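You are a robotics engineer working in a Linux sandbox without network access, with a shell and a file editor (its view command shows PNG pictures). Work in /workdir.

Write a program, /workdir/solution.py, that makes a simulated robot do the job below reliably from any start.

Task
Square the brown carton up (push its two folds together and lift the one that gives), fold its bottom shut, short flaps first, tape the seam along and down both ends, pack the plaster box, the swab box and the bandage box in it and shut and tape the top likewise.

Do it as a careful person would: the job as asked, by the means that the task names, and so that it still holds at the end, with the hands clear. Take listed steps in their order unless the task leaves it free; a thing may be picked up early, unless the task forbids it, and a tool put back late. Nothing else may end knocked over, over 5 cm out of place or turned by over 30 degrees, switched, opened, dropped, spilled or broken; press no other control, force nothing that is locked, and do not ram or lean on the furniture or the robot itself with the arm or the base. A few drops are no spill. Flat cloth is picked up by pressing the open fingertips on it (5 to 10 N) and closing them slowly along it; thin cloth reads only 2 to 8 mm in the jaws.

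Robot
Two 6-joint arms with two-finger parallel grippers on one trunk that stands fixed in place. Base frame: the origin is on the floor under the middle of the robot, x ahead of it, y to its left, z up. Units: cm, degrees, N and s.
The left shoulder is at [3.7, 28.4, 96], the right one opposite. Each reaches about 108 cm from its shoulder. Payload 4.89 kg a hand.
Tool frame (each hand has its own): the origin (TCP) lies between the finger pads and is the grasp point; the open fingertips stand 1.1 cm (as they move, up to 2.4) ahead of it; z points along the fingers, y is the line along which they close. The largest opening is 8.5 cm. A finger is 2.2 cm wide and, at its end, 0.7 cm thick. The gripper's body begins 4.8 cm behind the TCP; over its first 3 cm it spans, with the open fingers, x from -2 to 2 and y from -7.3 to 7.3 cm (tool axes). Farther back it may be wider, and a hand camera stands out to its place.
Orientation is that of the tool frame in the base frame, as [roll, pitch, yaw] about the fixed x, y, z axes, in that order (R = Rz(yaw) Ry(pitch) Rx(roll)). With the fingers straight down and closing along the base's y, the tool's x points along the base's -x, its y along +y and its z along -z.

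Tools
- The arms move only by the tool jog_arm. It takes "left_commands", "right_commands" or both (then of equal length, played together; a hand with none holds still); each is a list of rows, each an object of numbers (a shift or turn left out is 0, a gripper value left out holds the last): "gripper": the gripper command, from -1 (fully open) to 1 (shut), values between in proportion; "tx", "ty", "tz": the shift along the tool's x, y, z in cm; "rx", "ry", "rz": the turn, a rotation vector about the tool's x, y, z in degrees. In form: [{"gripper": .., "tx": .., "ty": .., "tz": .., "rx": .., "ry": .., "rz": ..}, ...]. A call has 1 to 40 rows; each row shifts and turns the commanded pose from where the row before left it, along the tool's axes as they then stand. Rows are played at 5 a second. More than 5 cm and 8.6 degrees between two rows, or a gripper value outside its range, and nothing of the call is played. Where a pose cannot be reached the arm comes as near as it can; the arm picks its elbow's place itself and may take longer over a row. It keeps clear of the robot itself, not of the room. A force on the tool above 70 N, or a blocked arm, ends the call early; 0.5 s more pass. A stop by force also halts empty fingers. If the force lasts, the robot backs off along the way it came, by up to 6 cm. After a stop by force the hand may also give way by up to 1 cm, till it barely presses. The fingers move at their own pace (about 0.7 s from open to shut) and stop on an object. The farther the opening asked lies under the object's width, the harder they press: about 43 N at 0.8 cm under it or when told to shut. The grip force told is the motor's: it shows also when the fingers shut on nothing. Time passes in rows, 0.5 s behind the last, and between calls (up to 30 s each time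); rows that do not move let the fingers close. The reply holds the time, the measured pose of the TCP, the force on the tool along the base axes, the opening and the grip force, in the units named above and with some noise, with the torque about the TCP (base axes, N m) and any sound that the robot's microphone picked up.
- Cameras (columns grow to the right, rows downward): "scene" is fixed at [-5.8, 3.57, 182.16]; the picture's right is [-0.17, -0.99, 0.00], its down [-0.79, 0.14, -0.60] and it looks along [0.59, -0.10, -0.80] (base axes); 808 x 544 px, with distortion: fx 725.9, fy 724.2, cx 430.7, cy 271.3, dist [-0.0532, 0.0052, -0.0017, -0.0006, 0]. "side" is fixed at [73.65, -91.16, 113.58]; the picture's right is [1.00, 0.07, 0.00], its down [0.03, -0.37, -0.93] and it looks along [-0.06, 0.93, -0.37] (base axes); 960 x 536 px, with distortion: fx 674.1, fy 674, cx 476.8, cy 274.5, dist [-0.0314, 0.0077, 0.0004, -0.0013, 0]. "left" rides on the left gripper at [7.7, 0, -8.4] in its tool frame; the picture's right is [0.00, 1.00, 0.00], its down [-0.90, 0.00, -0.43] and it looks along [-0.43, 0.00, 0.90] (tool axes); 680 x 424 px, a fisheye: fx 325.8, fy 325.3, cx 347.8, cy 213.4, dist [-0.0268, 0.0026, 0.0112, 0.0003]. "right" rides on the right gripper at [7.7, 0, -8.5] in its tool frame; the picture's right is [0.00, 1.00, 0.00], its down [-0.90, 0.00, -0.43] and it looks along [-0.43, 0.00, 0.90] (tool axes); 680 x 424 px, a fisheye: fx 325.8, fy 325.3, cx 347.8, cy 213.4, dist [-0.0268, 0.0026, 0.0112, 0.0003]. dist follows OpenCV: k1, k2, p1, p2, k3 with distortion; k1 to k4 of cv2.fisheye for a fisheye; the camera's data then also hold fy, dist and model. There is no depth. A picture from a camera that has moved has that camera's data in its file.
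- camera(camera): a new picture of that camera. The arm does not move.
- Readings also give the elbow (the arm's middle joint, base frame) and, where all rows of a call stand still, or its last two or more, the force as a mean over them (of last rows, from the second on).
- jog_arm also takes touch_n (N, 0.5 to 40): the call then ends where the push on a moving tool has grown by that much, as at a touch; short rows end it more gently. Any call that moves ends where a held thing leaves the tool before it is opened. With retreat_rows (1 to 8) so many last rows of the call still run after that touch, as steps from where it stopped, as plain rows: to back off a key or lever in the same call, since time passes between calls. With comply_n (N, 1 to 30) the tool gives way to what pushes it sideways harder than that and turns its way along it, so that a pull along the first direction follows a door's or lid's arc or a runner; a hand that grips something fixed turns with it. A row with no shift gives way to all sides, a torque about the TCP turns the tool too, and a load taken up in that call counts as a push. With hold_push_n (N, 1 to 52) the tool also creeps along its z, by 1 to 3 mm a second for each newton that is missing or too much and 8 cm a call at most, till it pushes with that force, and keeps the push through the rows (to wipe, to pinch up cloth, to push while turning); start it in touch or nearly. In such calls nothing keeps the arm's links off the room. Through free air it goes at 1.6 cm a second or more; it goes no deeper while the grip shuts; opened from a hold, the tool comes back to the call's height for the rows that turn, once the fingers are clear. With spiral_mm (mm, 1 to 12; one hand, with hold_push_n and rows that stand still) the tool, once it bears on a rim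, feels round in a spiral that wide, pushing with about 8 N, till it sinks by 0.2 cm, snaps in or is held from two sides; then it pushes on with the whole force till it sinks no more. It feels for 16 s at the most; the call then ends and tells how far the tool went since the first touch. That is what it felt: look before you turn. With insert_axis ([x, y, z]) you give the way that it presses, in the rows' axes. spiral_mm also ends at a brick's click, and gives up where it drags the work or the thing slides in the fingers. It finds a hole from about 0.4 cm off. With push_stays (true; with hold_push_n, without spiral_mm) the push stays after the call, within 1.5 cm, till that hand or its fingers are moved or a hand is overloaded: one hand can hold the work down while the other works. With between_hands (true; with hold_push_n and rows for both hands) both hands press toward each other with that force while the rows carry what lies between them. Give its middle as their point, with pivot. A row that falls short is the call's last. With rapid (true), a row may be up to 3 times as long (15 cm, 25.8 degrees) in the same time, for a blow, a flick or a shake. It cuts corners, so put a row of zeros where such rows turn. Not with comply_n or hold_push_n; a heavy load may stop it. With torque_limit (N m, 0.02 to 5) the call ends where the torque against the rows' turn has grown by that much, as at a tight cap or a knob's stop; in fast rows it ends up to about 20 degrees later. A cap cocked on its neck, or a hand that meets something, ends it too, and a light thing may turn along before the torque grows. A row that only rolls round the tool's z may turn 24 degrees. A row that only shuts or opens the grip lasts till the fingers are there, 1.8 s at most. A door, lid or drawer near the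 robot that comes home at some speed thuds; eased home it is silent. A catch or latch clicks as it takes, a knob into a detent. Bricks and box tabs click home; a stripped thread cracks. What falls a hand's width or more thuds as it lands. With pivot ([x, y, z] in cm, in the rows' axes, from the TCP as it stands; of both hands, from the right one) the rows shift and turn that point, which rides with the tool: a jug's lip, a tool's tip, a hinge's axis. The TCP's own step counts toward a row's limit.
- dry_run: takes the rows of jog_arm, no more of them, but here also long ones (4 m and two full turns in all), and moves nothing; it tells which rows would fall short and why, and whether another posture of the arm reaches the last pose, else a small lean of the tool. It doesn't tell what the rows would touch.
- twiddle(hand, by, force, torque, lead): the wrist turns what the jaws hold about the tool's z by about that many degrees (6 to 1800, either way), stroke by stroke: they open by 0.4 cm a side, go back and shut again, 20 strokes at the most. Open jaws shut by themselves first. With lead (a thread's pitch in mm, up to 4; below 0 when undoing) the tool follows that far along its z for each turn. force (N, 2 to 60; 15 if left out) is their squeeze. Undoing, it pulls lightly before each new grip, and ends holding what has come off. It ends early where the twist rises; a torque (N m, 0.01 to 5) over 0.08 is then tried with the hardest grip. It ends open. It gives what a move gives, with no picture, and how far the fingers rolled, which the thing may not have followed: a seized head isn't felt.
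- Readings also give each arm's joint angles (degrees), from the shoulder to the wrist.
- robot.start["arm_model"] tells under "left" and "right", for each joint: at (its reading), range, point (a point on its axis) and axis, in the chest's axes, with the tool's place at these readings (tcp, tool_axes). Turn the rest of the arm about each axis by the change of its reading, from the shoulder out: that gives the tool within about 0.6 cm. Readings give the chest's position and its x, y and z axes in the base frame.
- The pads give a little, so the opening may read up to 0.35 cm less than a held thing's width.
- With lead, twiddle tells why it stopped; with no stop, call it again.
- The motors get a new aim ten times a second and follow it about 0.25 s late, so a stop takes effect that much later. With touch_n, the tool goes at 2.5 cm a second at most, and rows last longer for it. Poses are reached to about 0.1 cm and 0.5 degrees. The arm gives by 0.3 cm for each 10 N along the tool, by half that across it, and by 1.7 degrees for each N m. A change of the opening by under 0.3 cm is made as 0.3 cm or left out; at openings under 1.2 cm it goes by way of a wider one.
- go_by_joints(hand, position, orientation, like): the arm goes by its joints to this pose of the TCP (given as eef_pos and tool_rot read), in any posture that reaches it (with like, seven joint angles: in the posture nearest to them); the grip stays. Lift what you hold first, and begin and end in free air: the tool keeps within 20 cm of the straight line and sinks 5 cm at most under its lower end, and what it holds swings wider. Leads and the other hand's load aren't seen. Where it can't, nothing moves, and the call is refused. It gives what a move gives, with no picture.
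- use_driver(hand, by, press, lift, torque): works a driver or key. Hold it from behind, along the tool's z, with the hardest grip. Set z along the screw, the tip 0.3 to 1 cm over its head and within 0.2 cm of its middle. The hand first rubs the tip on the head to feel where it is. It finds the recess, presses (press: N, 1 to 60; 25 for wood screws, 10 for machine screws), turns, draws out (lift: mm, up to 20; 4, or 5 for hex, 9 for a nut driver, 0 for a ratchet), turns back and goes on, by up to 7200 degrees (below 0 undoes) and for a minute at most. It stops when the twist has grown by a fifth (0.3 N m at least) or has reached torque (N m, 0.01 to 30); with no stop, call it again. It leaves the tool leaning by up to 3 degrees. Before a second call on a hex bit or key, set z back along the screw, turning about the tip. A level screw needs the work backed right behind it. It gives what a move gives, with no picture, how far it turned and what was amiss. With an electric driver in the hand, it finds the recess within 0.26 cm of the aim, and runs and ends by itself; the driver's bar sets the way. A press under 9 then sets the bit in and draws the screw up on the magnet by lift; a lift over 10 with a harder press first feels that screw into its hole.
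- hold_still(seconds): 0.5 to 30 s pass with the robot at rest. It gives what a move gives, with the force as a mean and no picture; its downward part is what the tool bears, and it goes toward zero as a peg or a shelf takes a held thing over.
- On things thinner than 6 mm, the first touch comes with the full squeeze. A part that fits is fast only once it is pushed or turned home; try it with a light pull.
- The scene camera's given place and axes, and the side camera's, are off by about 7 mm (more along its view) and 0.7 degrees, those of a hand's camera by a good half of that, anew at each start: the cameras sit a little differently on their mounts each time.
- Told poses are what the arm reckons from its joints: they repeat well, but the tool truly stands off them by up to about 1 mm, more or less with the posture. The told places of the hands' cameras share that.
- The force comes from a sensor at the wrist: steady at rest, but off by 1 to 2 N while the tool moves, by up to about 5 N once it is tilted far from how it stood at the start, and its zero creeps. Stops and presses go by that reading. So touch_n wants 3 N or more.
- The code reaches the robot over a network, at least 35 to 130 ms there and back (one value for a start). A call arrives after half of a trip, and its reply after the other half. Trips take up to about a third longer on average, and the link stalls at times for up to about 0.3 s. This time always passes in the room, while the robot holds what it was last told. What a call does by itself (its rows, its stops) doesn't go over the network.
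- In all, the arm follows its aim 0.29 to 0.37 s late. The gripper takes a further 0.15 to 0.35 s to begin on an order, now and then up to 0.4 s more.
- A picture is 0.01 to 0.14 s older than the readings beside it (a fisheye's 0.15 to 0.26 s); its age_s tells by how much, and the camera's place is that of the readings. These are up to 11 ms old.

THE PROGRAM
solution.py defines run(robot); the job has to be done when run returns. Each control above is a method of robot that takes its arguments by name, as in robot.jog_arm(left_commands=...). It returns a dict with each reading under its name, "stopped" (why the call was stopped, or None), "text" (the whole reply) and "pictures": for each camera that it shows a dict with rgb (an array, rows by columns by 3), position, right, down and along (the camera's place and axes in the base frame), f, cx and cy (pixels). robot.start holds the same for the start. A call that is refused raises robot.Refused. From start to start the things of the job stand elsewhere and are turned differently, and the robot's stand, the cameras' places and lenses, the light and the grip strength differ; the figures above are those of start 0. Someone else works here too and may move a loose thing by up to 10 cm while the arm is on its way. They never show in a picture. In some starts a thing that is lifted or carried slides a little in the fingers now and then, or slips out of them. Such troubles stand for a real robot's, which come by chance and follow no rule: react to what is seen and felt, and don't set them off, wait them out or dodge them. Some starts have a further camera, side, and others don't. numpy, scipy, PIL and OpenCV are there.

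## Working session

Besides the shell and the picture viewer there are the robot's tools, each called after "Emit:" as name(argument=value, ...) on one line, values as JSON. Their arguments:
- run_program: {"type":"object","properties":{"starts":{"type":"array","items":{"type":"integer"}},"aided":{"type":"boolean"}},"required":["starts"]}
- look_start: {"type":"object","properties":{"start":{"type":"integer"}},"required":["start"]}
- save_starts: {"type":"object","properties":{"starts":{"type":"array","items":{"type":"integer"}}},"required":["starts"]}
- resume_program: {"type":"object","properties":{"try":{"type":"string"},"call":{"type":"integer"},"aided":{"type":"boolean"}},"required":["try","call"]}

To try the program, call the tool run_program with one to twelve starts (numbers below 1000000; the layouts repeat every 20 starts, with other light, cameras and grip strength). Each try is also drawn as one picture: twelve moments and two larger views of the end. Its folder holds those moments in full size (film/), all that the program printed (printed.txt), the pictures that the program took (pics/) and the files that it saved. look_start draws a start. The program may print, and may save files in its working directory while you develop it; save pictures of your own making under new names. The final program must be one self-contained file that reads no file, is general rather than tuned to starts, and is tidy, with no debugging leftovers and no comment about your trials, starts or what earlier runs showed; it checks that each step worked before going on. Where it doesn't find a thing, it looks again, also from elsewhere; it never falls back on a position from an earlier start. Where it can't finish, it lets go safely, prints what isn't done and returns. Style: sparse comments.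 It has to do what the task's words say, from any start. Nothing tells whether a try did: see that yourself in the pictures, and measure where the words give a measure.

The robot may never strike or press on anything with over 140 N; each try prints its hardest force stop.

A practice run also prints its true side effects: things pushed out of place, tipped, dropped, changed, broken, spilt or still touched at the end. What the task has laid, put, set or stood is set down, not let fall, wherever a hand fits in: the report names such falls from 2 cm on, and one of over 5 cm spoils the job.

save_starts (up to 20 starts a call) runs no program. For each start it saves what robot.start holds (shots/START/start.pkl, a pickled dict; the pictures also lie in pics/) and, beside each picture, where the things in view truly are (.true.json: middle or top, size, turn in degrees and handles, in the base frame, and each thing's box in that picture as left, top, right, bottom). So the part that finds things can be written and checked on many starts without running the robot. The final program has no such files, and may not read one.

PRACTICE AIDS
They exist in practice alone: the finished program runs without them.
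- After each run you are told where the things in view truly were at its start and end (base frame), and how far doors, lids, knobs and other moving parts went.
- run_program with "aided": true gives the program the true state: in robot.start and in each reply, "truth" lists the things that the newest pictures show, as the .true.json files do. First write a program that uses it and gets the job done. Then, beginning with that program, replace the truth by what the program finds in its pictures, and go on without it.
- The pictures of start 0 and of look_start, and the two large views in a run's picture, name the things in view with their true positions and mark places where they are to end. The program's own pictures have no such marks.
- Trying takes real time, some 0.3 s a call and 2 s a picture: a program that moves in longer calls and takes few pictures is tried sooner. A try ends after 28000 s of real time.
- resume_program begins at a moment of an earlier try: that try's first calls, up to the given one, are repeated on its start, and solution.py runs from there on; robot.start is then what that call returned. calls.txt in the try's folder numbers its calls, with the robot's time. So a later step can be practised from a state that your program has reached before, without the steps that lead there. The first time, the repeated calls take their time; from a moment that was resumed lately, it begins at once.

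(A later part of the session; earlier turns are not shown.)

```bash
cd /workdir && wc -l src/*.py && cat /tmp/w.py /tmp/lib.py
```

```text
   368 src/core.py
    83 src/dev.py
   418 src/eyes.py
     2 src/lay.py
   932 src/steps.py
     9 src/t0.py
    22 src/t1.py
    23 src/t2.py
    46 src/t3.py
    12 src/t4.py
    11 src/t5.py
    22 src/t6.py
    34 src/t7.py
    33 src/t8.py
    12 src/t9.py
  2027 total
exec(open('/tmp/lib.py').read())
import time
note=lambda *a: print('   ',*a) if a[0]=='plan' and a[1]=='shift the gun' and a[2]>-.1 else None
for run,p,e in (('048_start80',(8.96,-3.95,4.53),(180,-2,0)),('048_start81',(3.3,-2.15,5.4),(-135,-17,-5)),('048_start82',(15,-4.4,5.4),(180,-3,17)),('048_start90',(12.2,-6.5,5.3),(180,1,6)),('052_start101',(39.7,-.8,0),(0,0,176)),('052_start106',(14.5,-21,5),(80,40,-128)),('052_start110',(33.3,-16.7,4.8),(-90,-20,-175)),('055_start235',(35.5,-17.9,0),(0,0,162))):
    k=int(sorted(glob.glob(f'runs/{run}/view_*.pkl'))[-1][-7:-4]); job,d=load(run,k); job.furnish(job.table)
    G=shift(*p); G[:3,:3]=Rotation.from_euler('xyz',e,degrees=True).as_matrix(); job.enter(GUN,job.table@G,*GUN_PARTS); job.held={}; job.arms.load['right']=()
    print(run); t=time.time()
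    try: P=job.shifting(); E=inv(job.table)@P[-1]@inv(P[1])@job.places[GUN]; print('    ->',E[:3,3].round(1),Rotation.from_matrix(E[:3,:3]).as_euler('xyz',degrees=True).round(),round(time.time()-t,1))
    except NoWay as e: print('    NOWAY',max(job.merits[-12:]))
import sys,pickle,glob; sys.path.insert(0,'/workdir/dev')
from fake import *
exec(''.join(open(f'/workdir/src/{n}.py').read() for n in ('core','eyes','steps','dev')))
note=probe=report=lambda *a,**k:None
def load(run,k):
    job=DEV['job']=Job(Fake(3)); d=pickle.load(open(f'/workdir/runs/{run}/view_{k:03d}.pkl','rb')); vars(job).update(d['job'])
    for h in HANDS:
        T=d['poses'][h]; job.arms.aim[h]=T; job.arms.last[h+'_eef_pos']=T[:3,3]; job.arms.last[h+'_tool_rot']=Rotation.from_matrix(T[:3,:3]).as_euler('xyz',degrees=True)
    return job,d
import itertools
def why(job,names_only=None):
    old=Job.plan
    def plan(self,what,paths,but=('carton',),more=(),still=None,load=None,**k):
        if names_only is None or names_only in what:
            blocks=self.blocks(*but)+list(more)
            names=['beam','mast','table','wall','shelf','rail','leaflet']+[n for n in self.loose if n not in but for _ in self.loose[n]]+['more']*len(more)
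            for hand,(path,*ch) in paths.items():
                R=[]
                for how in itertools.product(*ch):
                    p=Posture(hand,path(*how),(load or self.arms.load).get(hand,())); R.append((p.merit(blocks),how,p))
                for m,how,p in sorted(R,key=lambda r:-r[0])[:DEV.get('top',1)]:
                    kk=p.ease.argmin(); rooms=[p.room([b]) for b in blocks]; j=int(np.argmin([r.min() for r in rooms]))
                    print(f'   {what} {hand} merit {m:.2f} {how} ease {p.ease[kk]:.2f}@{kk}/{len(p.ease)} q={p.q[kk].round().astype(int)} room {rooms[j].min():.1f} {names[j]}@{rooms[j].argmin()}')
        k['least']=-9
        r=old(self,what,paths,but,more,still,load,**k); print('  ->',what,round(self.merits[-1],2),self.picks); return r
    job.plan=plan.__get__(job)
```

```bash
cd /workdir && cat src/core.py
```

```text
"""Squares a flat carton up, shuts and tapes its bottom, packs three boxes and shuts and tapes its top."""
import itertools
import re
from functools import partial

import cv2
import numpy as np
from numpy.linalg import inv, norm
from scipy.spatial.transform import Rotation

X, Y, Z = np.eye(3)
HANDS = ('left', 'right')
SIGN = {'left': -1, 'right': 1}


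class Failed(Exception):
    """A step did not work."""


class NoWay(Failed):
    """The arms cannot get at something."""


# ---------------------------------------------------------------- geometry

def sin(a):
    return np.sin(np.radians(a))


def cos(a):
    return np.cos(np.radians(a))


def unit(v):
    return np.asarray(v, float) / norm(v)


def wrap(a, period=360):
    return (a + period / 2) % period - period / 2


def shift(*v):
    T = np.eye(4)
    T[:3, 3] = v[0] if len(v) == 1 else v
    return T


def spin(axis, angle=1.0):
    T = np.eye(4)
    T[:3, :3] = Rotation.from_rotvec(np.asarray(axis, float) * angle, degrees=True).as_matrix()
    return T


def turn_of(T):
    return Rotation.from_matrix(T[:3, :3]).as_rotvec(degrees=True)


def apply(T, points):
    return np.asarray(points, float) @ T[:3, :3].T + T[:3, 3]


def flat(x, y, z, yaw):
    return shift(x, y, z) @ spin(Z, yaw)


def yaw_of(T):
    return np.degrees(np.arctan2(T[1, 0], T[0, 0]))


def tool(along, camera_side, at, point=(0, 0, 0)):
    """The hand's pose with its fingers `along` and its own `point` lying `at`."""
    z = unit(along)
    y = unit(np.cross(z, camera_side))
    T = np.eye(4)
    T[:3, :3] = np.column_stack([np.cross(y, z), y, z])
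    T[:3, 3] = np.asarray(at, float) - T[:3, :3] @ point
    return T


def between(A, B, t):
    T = A @ spin(turn_of(inv(A) @ B), t)
    T[:3, 3] = A[:3, 3] + t * (B[:3, 3] - A[:3, 3])
    return T


def leaning(x, y=0):
    """The way of fingers that point down from a hand leaning by these angles toward x and y."""
    return -unit([np.tan(np.radians(x)), np.tan(np.radians(y)), 1])


def press(along, camera_side, points, at, normal):
    """The hand's pose with the foremost of its `points` lying `at` a face with this normal."""
    R = tool(along, camera_side, (0, 0, 0))
    points = apply(R, points)
    depth = points @ normal
    weights = np.exp((depth.min() - depth) / 0.3)
    point = weights @ points / weights.sum()
    return shift(at - point + normal * (point @ normal - depth.min())) @ R


def fingertips(gap, sides=(-1, 1)):
    return [(x, s * (gap / 2 + y), tip(gap)) for x in (-1.1, 1.1) for y in (0, 0.7) for s in sides]


def knuckles(gap):
    return [(0, s * y, z, r) for s in (-1, 1)
            for y, z, r in ((1.3 + gap / 2, tip(gap) - 5, 2), (4.6 + gap / 10, -5.8 - 0.28 * gap, 1.7))]


def tip(gap):
    """How far the fingertips stand ahead of the TCP at this opening."""
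    return np.sqrt(5.72 ** 2 - (gap / 2 - 0.55) ** 2) - 3.26


def block(T, size, poses=slice(None)):
    """Something to keep clear of, at all the poses of a path or at some."""
    return inv(T), np.asarray(size, float) / 2, poses


def clearance(centres, radii, blocks):
    """For each pose, the least distance of its balls from the blocks."""
    least = np.full(len(centres), 50.0)
    for T, half, poses in blocks:
        d = np.abs(apply(T, centres[poses])) - half
        d = norm(np.maximum(d, 0), axis=-1) + np.minimum(d.max(-1), 0)
        least[poses] = np.minimum(least[poses], (d - radii).min(1))
    return least


# ---------------------------------------------------------------- arms

UPPER, FORE, SIDE, WRIST, HAND = 42.5, 39.2, 13.4, 10.0, 24.2
SHOULDER = {h: np.array([6.0, -42.0 * s, 96.0]) for h, s in SIGN.items()}
BODY = [block(shift(0, 0, 40), (32, 112, 80)), block(shift(-10, 0, 130), (5.5, 5.5, 100))]
PALM = np.array([(0, 0, -14, 4), (8, 0, -10.2, 2.8), (-3.8, 0, -10.5, 2.3), (0, 0, -8, 3),
                 (0, 5.4, -8, 2), (0, -5.4, -8, 2)])
FINGERS = np.array([(0, y, z, r) for y in (-3.5, 0, 3.5) for z, r in ((0.5, 1.8), (-3.5, 2.4))])


class Posture:
    """An arm at each of some poses: joint angles, balls that enclose it, and its ease (1 good, 0 at a limit)."""

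    def __init__(self, hand, poses, extra=()):
        poses = np.asarray(poses)
        s, x, z = SIGN[hand], poses[:, :3, 0], poses[:, :3, 2]
        wrist = poses[:, :3, 3] - HAND * z - SHOULDER[hand]
        radius = np.maximum(norm(wrist[:, :2], axis=1), SIDE + 0.1)
        pan = np.arctan2(wrist[:, 1], wrist[:, 0]) - s * np.arcsin(SIDE / radius)
        out = np.stack([np.cos(pan), np.sin(pan), 0 * pan], 1)
        across = np.cross(Z, out)
        bend = np.arccos(np.clip(s * (z * across).sum(1), -1, 1))
        pitch = np.arctan2(-(z * out).sum(1), -z[:, 2])
        link = np.cos(pitch)[:, None] * out - np.sin(pitch)[:, None] * Z
        end = wrist - WRIST * link - s * SIDE * across
        length = norm(end, axis=1)
        elbow = np.arccos(np.clip((length ** 2 - UPPER ** 2 - FORE ** 2) / (2 * UPPER * FORE), -1, 1))
        lift = (np.arctan2((end * out).sum(1), end[:, 2])
                - np.arctan2(FORE * np.sin(elbow), UPPER + FORE * np.cos(elbow)))
        roll = s * np.arctan2((np.cross(-link, x) * z).sum(1), -(link * x).sum(1))
        q = np.degrees(np.stack([pan, lift, elbow, lift + elbow - pitch, bend, np.unwrap(roll)], 1))
        self.q = q
        tightest = 159 - np.maximum(q[:, 1] - 25, 0) / 8
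        sharpest = 150 + 32 * np.abs(cos(q[:, 5]))
        self.slack = UPPER + FORE - 0.3 - length
        self.ease = np.min([self.slack / 3, (radius - 22) / 8, (tightest - q[:, 2]) / 4,
                            (268 - q[:, 3]) / 15, (q[:, 3] + 10) / 20, (80 - np.abs(q[:, 4] - 90)) / 15,
                            (sharpest - q[:, 4]) / 5, (174 - np.abs(q[:, 5])) / 10], 0)
        joint = UPPER * (np.sin(lift)[:, None] * out + np.cos(lift)[:, None] * Z)
        balls = [(s * 13.8 * across + joint * t, 6) for t in np.linspace(0.2, 1, 6)]
        balls += [(joint + (end - joint) * t, 5.8 - 1.3 * t) for t in np.linspace(0, 1, 8)]
        balls += [(end + s * SIDE * across * t, 4.6) for t in (0.5, 1)]
        balls += [(wrist + link * t, 4.6) for t in (-12.5, -5)] + [(wrist + z * t, 4.6) for t in (-2.5, 0, 5)]
        own = np.vstack([PALM, *extra])
        self.centres = np.concatenate([np.stack([c for c, _ in balls], 1) + SHOULDER[hand],
                                       np.einsum('nij,kj->nki', poses[:, :3, :3], own[:, :3]) + poses[:, None, :3, 3]], 1)
        self.radii = np.concatenate([[r for _, r in balls], own[:, 3]])

    def room(self, blocks):
        return clearance(self.centres, self.radii, blocks)

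    def apart(self, other):
        """The gap to the other arm, less the berth that the robot gives its upper arms."""
        mine, theirs = (p.radii + 3 * (np.arange(len(p.radii)) < 6) for p in (self, other))
        return (norm(self.centres[:, :, None] - other.centres[:, None], axis=-1) - mine[:, None] - theirs).min((1, 2))

    def merit(self, blocks):
        return min(1.0, self.ease.min(), self.room(blocks).min() / 3)


def inward(hand, T):
    """The level way from a place toward the hand's shoulder."""
    return unit((SHOULDER[hand] - T[:3, 3]) * (1, 1, 0))


def choose(options, blocks, extra=None, keep=12):
    """Of each hand's options (cost, poses, note) those that go best together; gives the merit and the notes."""
    ranked = []
    for hand, some in options.items():
        rated = []
        for cost, poses, note in some:
            posture = Posture(hand, poses, (extra or {}).get(hand, ()))
            rated.append((1 if note is None else posture.merit(blocks), cost, posture, note))
        ranked.append(sorted(rated, key=lambda r: r[1] - r[0])[:keep])
    best = None
    for picks in itertools.product(*ranked):
        merit, cost = min(p[0] for p in picks), sum(p[1] for p in picks)
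        if best and merit - cost <= best[0]:
            continue
        if len(picks) == 2:
            merit = min(merit, (picks[0][2].apart(picks[1][2]).min() - 1) / 4)
        if not best or merit - cost > best[0]:
            best = merit - cost, merit, {h: p[3] for h, p in zip(options, picks)}
    return best[1:]


def swing(hand, A, B, n, before=(), after=()):
    """Poses from A to B, between those before and after, that roll the wrist the way its joint allows."""
    axis = np.cross(A[:3, 2], B[:3, 2])
    tilt = axis / max(norm(axis), 1e-9) * np.degrees(np.arctan2(norm(axis), A[:3, 2] @ B[:3, 2]))
    roll = turn_of(inv(spin(tilt) @ A) @ B)[2]
    times = np.linspace(0, 1, n + 1)

    def path(by):
        poses = np.array([spin(tilt, t) @ A @ spin(Z, by * t) for t in times])
        poses[:, :3, 3] = A[:3, 3] + times[:, None] * (B[:3, 3] - A[:3, 3])
        return [*before, *poses, *after]

    poses = path(roll)
    last = Posture(hand, poses).q[-1, 5]
    if abs(last) > 180:
        poses = path(roll - 360 * np.sign(last) * SIGN[hand])
    return poses[1:]


class Arms:
    def __init__(self, robot):
        self.robot = robot
        self.last = dict(robot.start)
        self.aim = {h: self.pose(h) for h in HANDS}
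        self.load = {h: () for h in HANDS}
        self.holding = set()
        self.heard = []

    def pose(self, hand):
        T = shift(self.last[hand + '_eef_pos'])
        T[:3, :3] = Rotation.from_euler('xyz', self.last[hand + '_tool_rot'], degrees=True).as_matrix()
        return T

    def force(self, hand):
        return np.array(self.last[hand + '_ft_force'], float)

    def gap(self, hand):
        return self.last[hand + '_finger_gap']

    def settle(self, *hands):
        for h in hands or HANDS:
            self.aim[h] = self.pose(h)

    def move(self, paths, step=3.0, turn=7.0, gap=None, rest=0, **options):
        """Takes the hands through their poses together; gives the reason if the move was cut short."""
        paths = {h: [self.aim[h], *np.reshape(p, (-1, 4, 4))] for h, p in paths.items()}
        rows = {h: [] for h in paths}
        for k in range(1, max(map(len, paths.values()))):
            legs = {h: (p[min(k - 1, len(p) - 1)], p[min(k, len(p) - 1)]) for h, p in paths.items()}
            n = max(max(norm(B[:3, 3] - A[:3, 3]) / step, norm(turn_of(inv(A) @ B)) / turn) for A, B in legs.values())
            n = max(1, int(np.ceil(n - 1e-6)))
            for h, (A, B) in legs.items():
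                rows[h] += [between(A, B, i / n) for i in range(1, n + 1)]
        for h in rows:
            rows[h] += [rows[h][-1]] * rest
        for first in range(0, max(map(len, rows.values())), 40):
            commands = {}
            for h in rows:
                commands[h + '_commands'] = []
                for T in rows[h][first:first + 40]:
                    D, self.aim[h] = inv(self.aim[h]) @ T, T
                    row = dict(zip(('tx', 'ty', 'tz', 'rx', 'ry', 'rz'), map(float, [*D[:3, 3], *turn_of(D)])))
                    if gap is not None:
                        row['gripper'] = float(np.clip(1 - (gap[h] if isinstance(gap, dict) else gap) / 4.25, -1, 1))
                    commands[h + '_commands'].append(row)
            reply = self.robot.jog_arm(**commands, **options)
            self.last.update(reply)
            self.heard += re.findall(r'\w+', ''.join(re.findall(r'heard: (.*)', reply['text'])))
            trouble = reply['stopped'] or ('out of reach' if 'out of reach' in reply['text'] else None)
            if trouble:
                self.settle(*rows)
                if 'left the tool' in trouble and not any(h + ' hand' in trouble for h in self.holding):
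                    row = first + int(re.search(r'row (\d+)', trouble).group(1)) - 1
                    return self.move({h: r[row:] or r[-1:] for h, r in rows.items()}, step, turn, gap, **options)
                return trouble
        return None

    def go(self, paths, **how):
        trouble = self.move(paths, **how)
        if trouble:
            raise Failed(trouble)

    def bear(self, hand, force):
        """Presses straight down, and keeps doing so while the other hand works."""
        down = -self.aim[hand][2, :3]
        self.go({hand: self.aim[hand]}, rest=5, hold_push_n=force, insert_axis=down.tolist(), push_stays=True)
        self.settle(hand)

    def grip(self, gap, *hands):
        self.move({h: self.aim[h] for h in hands}, gap=gap, rest=4)

    def take(self, gap, *hands):
        self.grip(gap, *hands)
        self.holding |= set(hands)

    def release(self, gap, *hands):
        self.holding -= set(hands)
        self.load.update({h: () for h in hands})
        self.grip(gap, *hands)

    def back_off(self, by, *hands, **how):
        self.settle(*hands)
        self.go({h: self.aim[h] @ shift(0, 0, -by) for h in hands}, **how)

    def route(self, start, goals, blocks):
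        """The hands' paths through free air, by way of places high enough to clear the blocks and each other."""
        ends = {h: (start[h], goals.get(h, start[h])) for h in HANDS}
        best = None
        ways = [(*way, 0, 0) for way in ((0, 0), (6, 0), (12, 0), (12, 8), (20, 8), (20, 16), (30, 12), (30, 24),
                                         (6, -6), (12, -10), (20, -8), (20, -16), (30, -14))]
        for rise, draw, bow, side in ways + list(itertools.product((6, 12, 20), (0,), (5, 10), range(0, 360, 45))):
            paths = {}
            for h, (A, B) in ends.items():
                if h not in goals:
                    paths[h] = [A] * 18
                    continue
                top = max(A[2, 3], B[2, 3], min(A[2, 3], B[2, 3]) + rise) if rise else 0
                over = [shift(draw * inward(h, T) + Z * max(0, top - T[2, 3])) @ T for T in (A, B)]
                paths[h] = swing(h, *over, 12, [between(A, over[0], t) for t in (0, 0.3, 0.6)],
                                 [between(over[1], B, t) for t in (0.4, 0.7, 1)])
                paths[h] = [shift(bow * sin(180 * k / 17) * spin(Z, side)[:3, 0]) @ T for k, T in enumerate(paths[h])]
            postures = {h: Posture(h, [ends[h][0], *paths[h]], (FINGERS, *self.load[h])) for h in HANDS}
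            measures = [(postures['left'].apart(postures['right']) - 1) / 4]
            for h in goals:
                measures += [postures[h].ease, postures[h].room(blocks) / 3]
            worst = min(m.min() - min(1, m[0], m[-1]) for m in measures) - (rise + abs(draw) + bow) / 300
            if not best or worst > best[0]:
                best = worst, {h: paths[h] for h in goals}
            if best[0] > -0.1:
                break
        return best

    def travel(self, goals, blocks, gap=None, tries=3):
        self.settle(*goals)
        worst, paths = self.route(self.aim, goals, blocks)
        stages = [paths]
        if len(goals) == 2 and worst < -0.3:
            for order in (HANDS, HANDS[::-1]):
                a = self.route(self.aim, {order[0]: goals[order[0]]}, blocks)
                b = self.route({**self.aim, order[0]: goals[order[0]]}, {order[1]: goals[order[1]]}, blocks)
                if min(a[0], b[0]) > worst:
                    worst, stages = min(a[0], b[0]), [a[1], b[1]]
        note('route', round(worst, 2)) if worst < -0.25 else None
        for paths in stages:
            moved = [k for k in range(18) if any(
                not np.allclose(p[k], p[k - 1] if k else self.aim[h], atol=1e-3) for h, p in paths.items())]
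            trouble = self.move({h: [p[k] for k in moved or [0]] for h, p in paths.items()},
                                step=4 if worst > -0.9 else 1, turn=8.3 if worst > -0.9 else 3, gap=gap, rest=1)
            if trouble == 'out of reach' and tries:
                note('short', self.last['text'][:200])
                return self.travel(goals, blocks, gap, tries - 1)
            if trouble:
                raise Failed(trouble)
```

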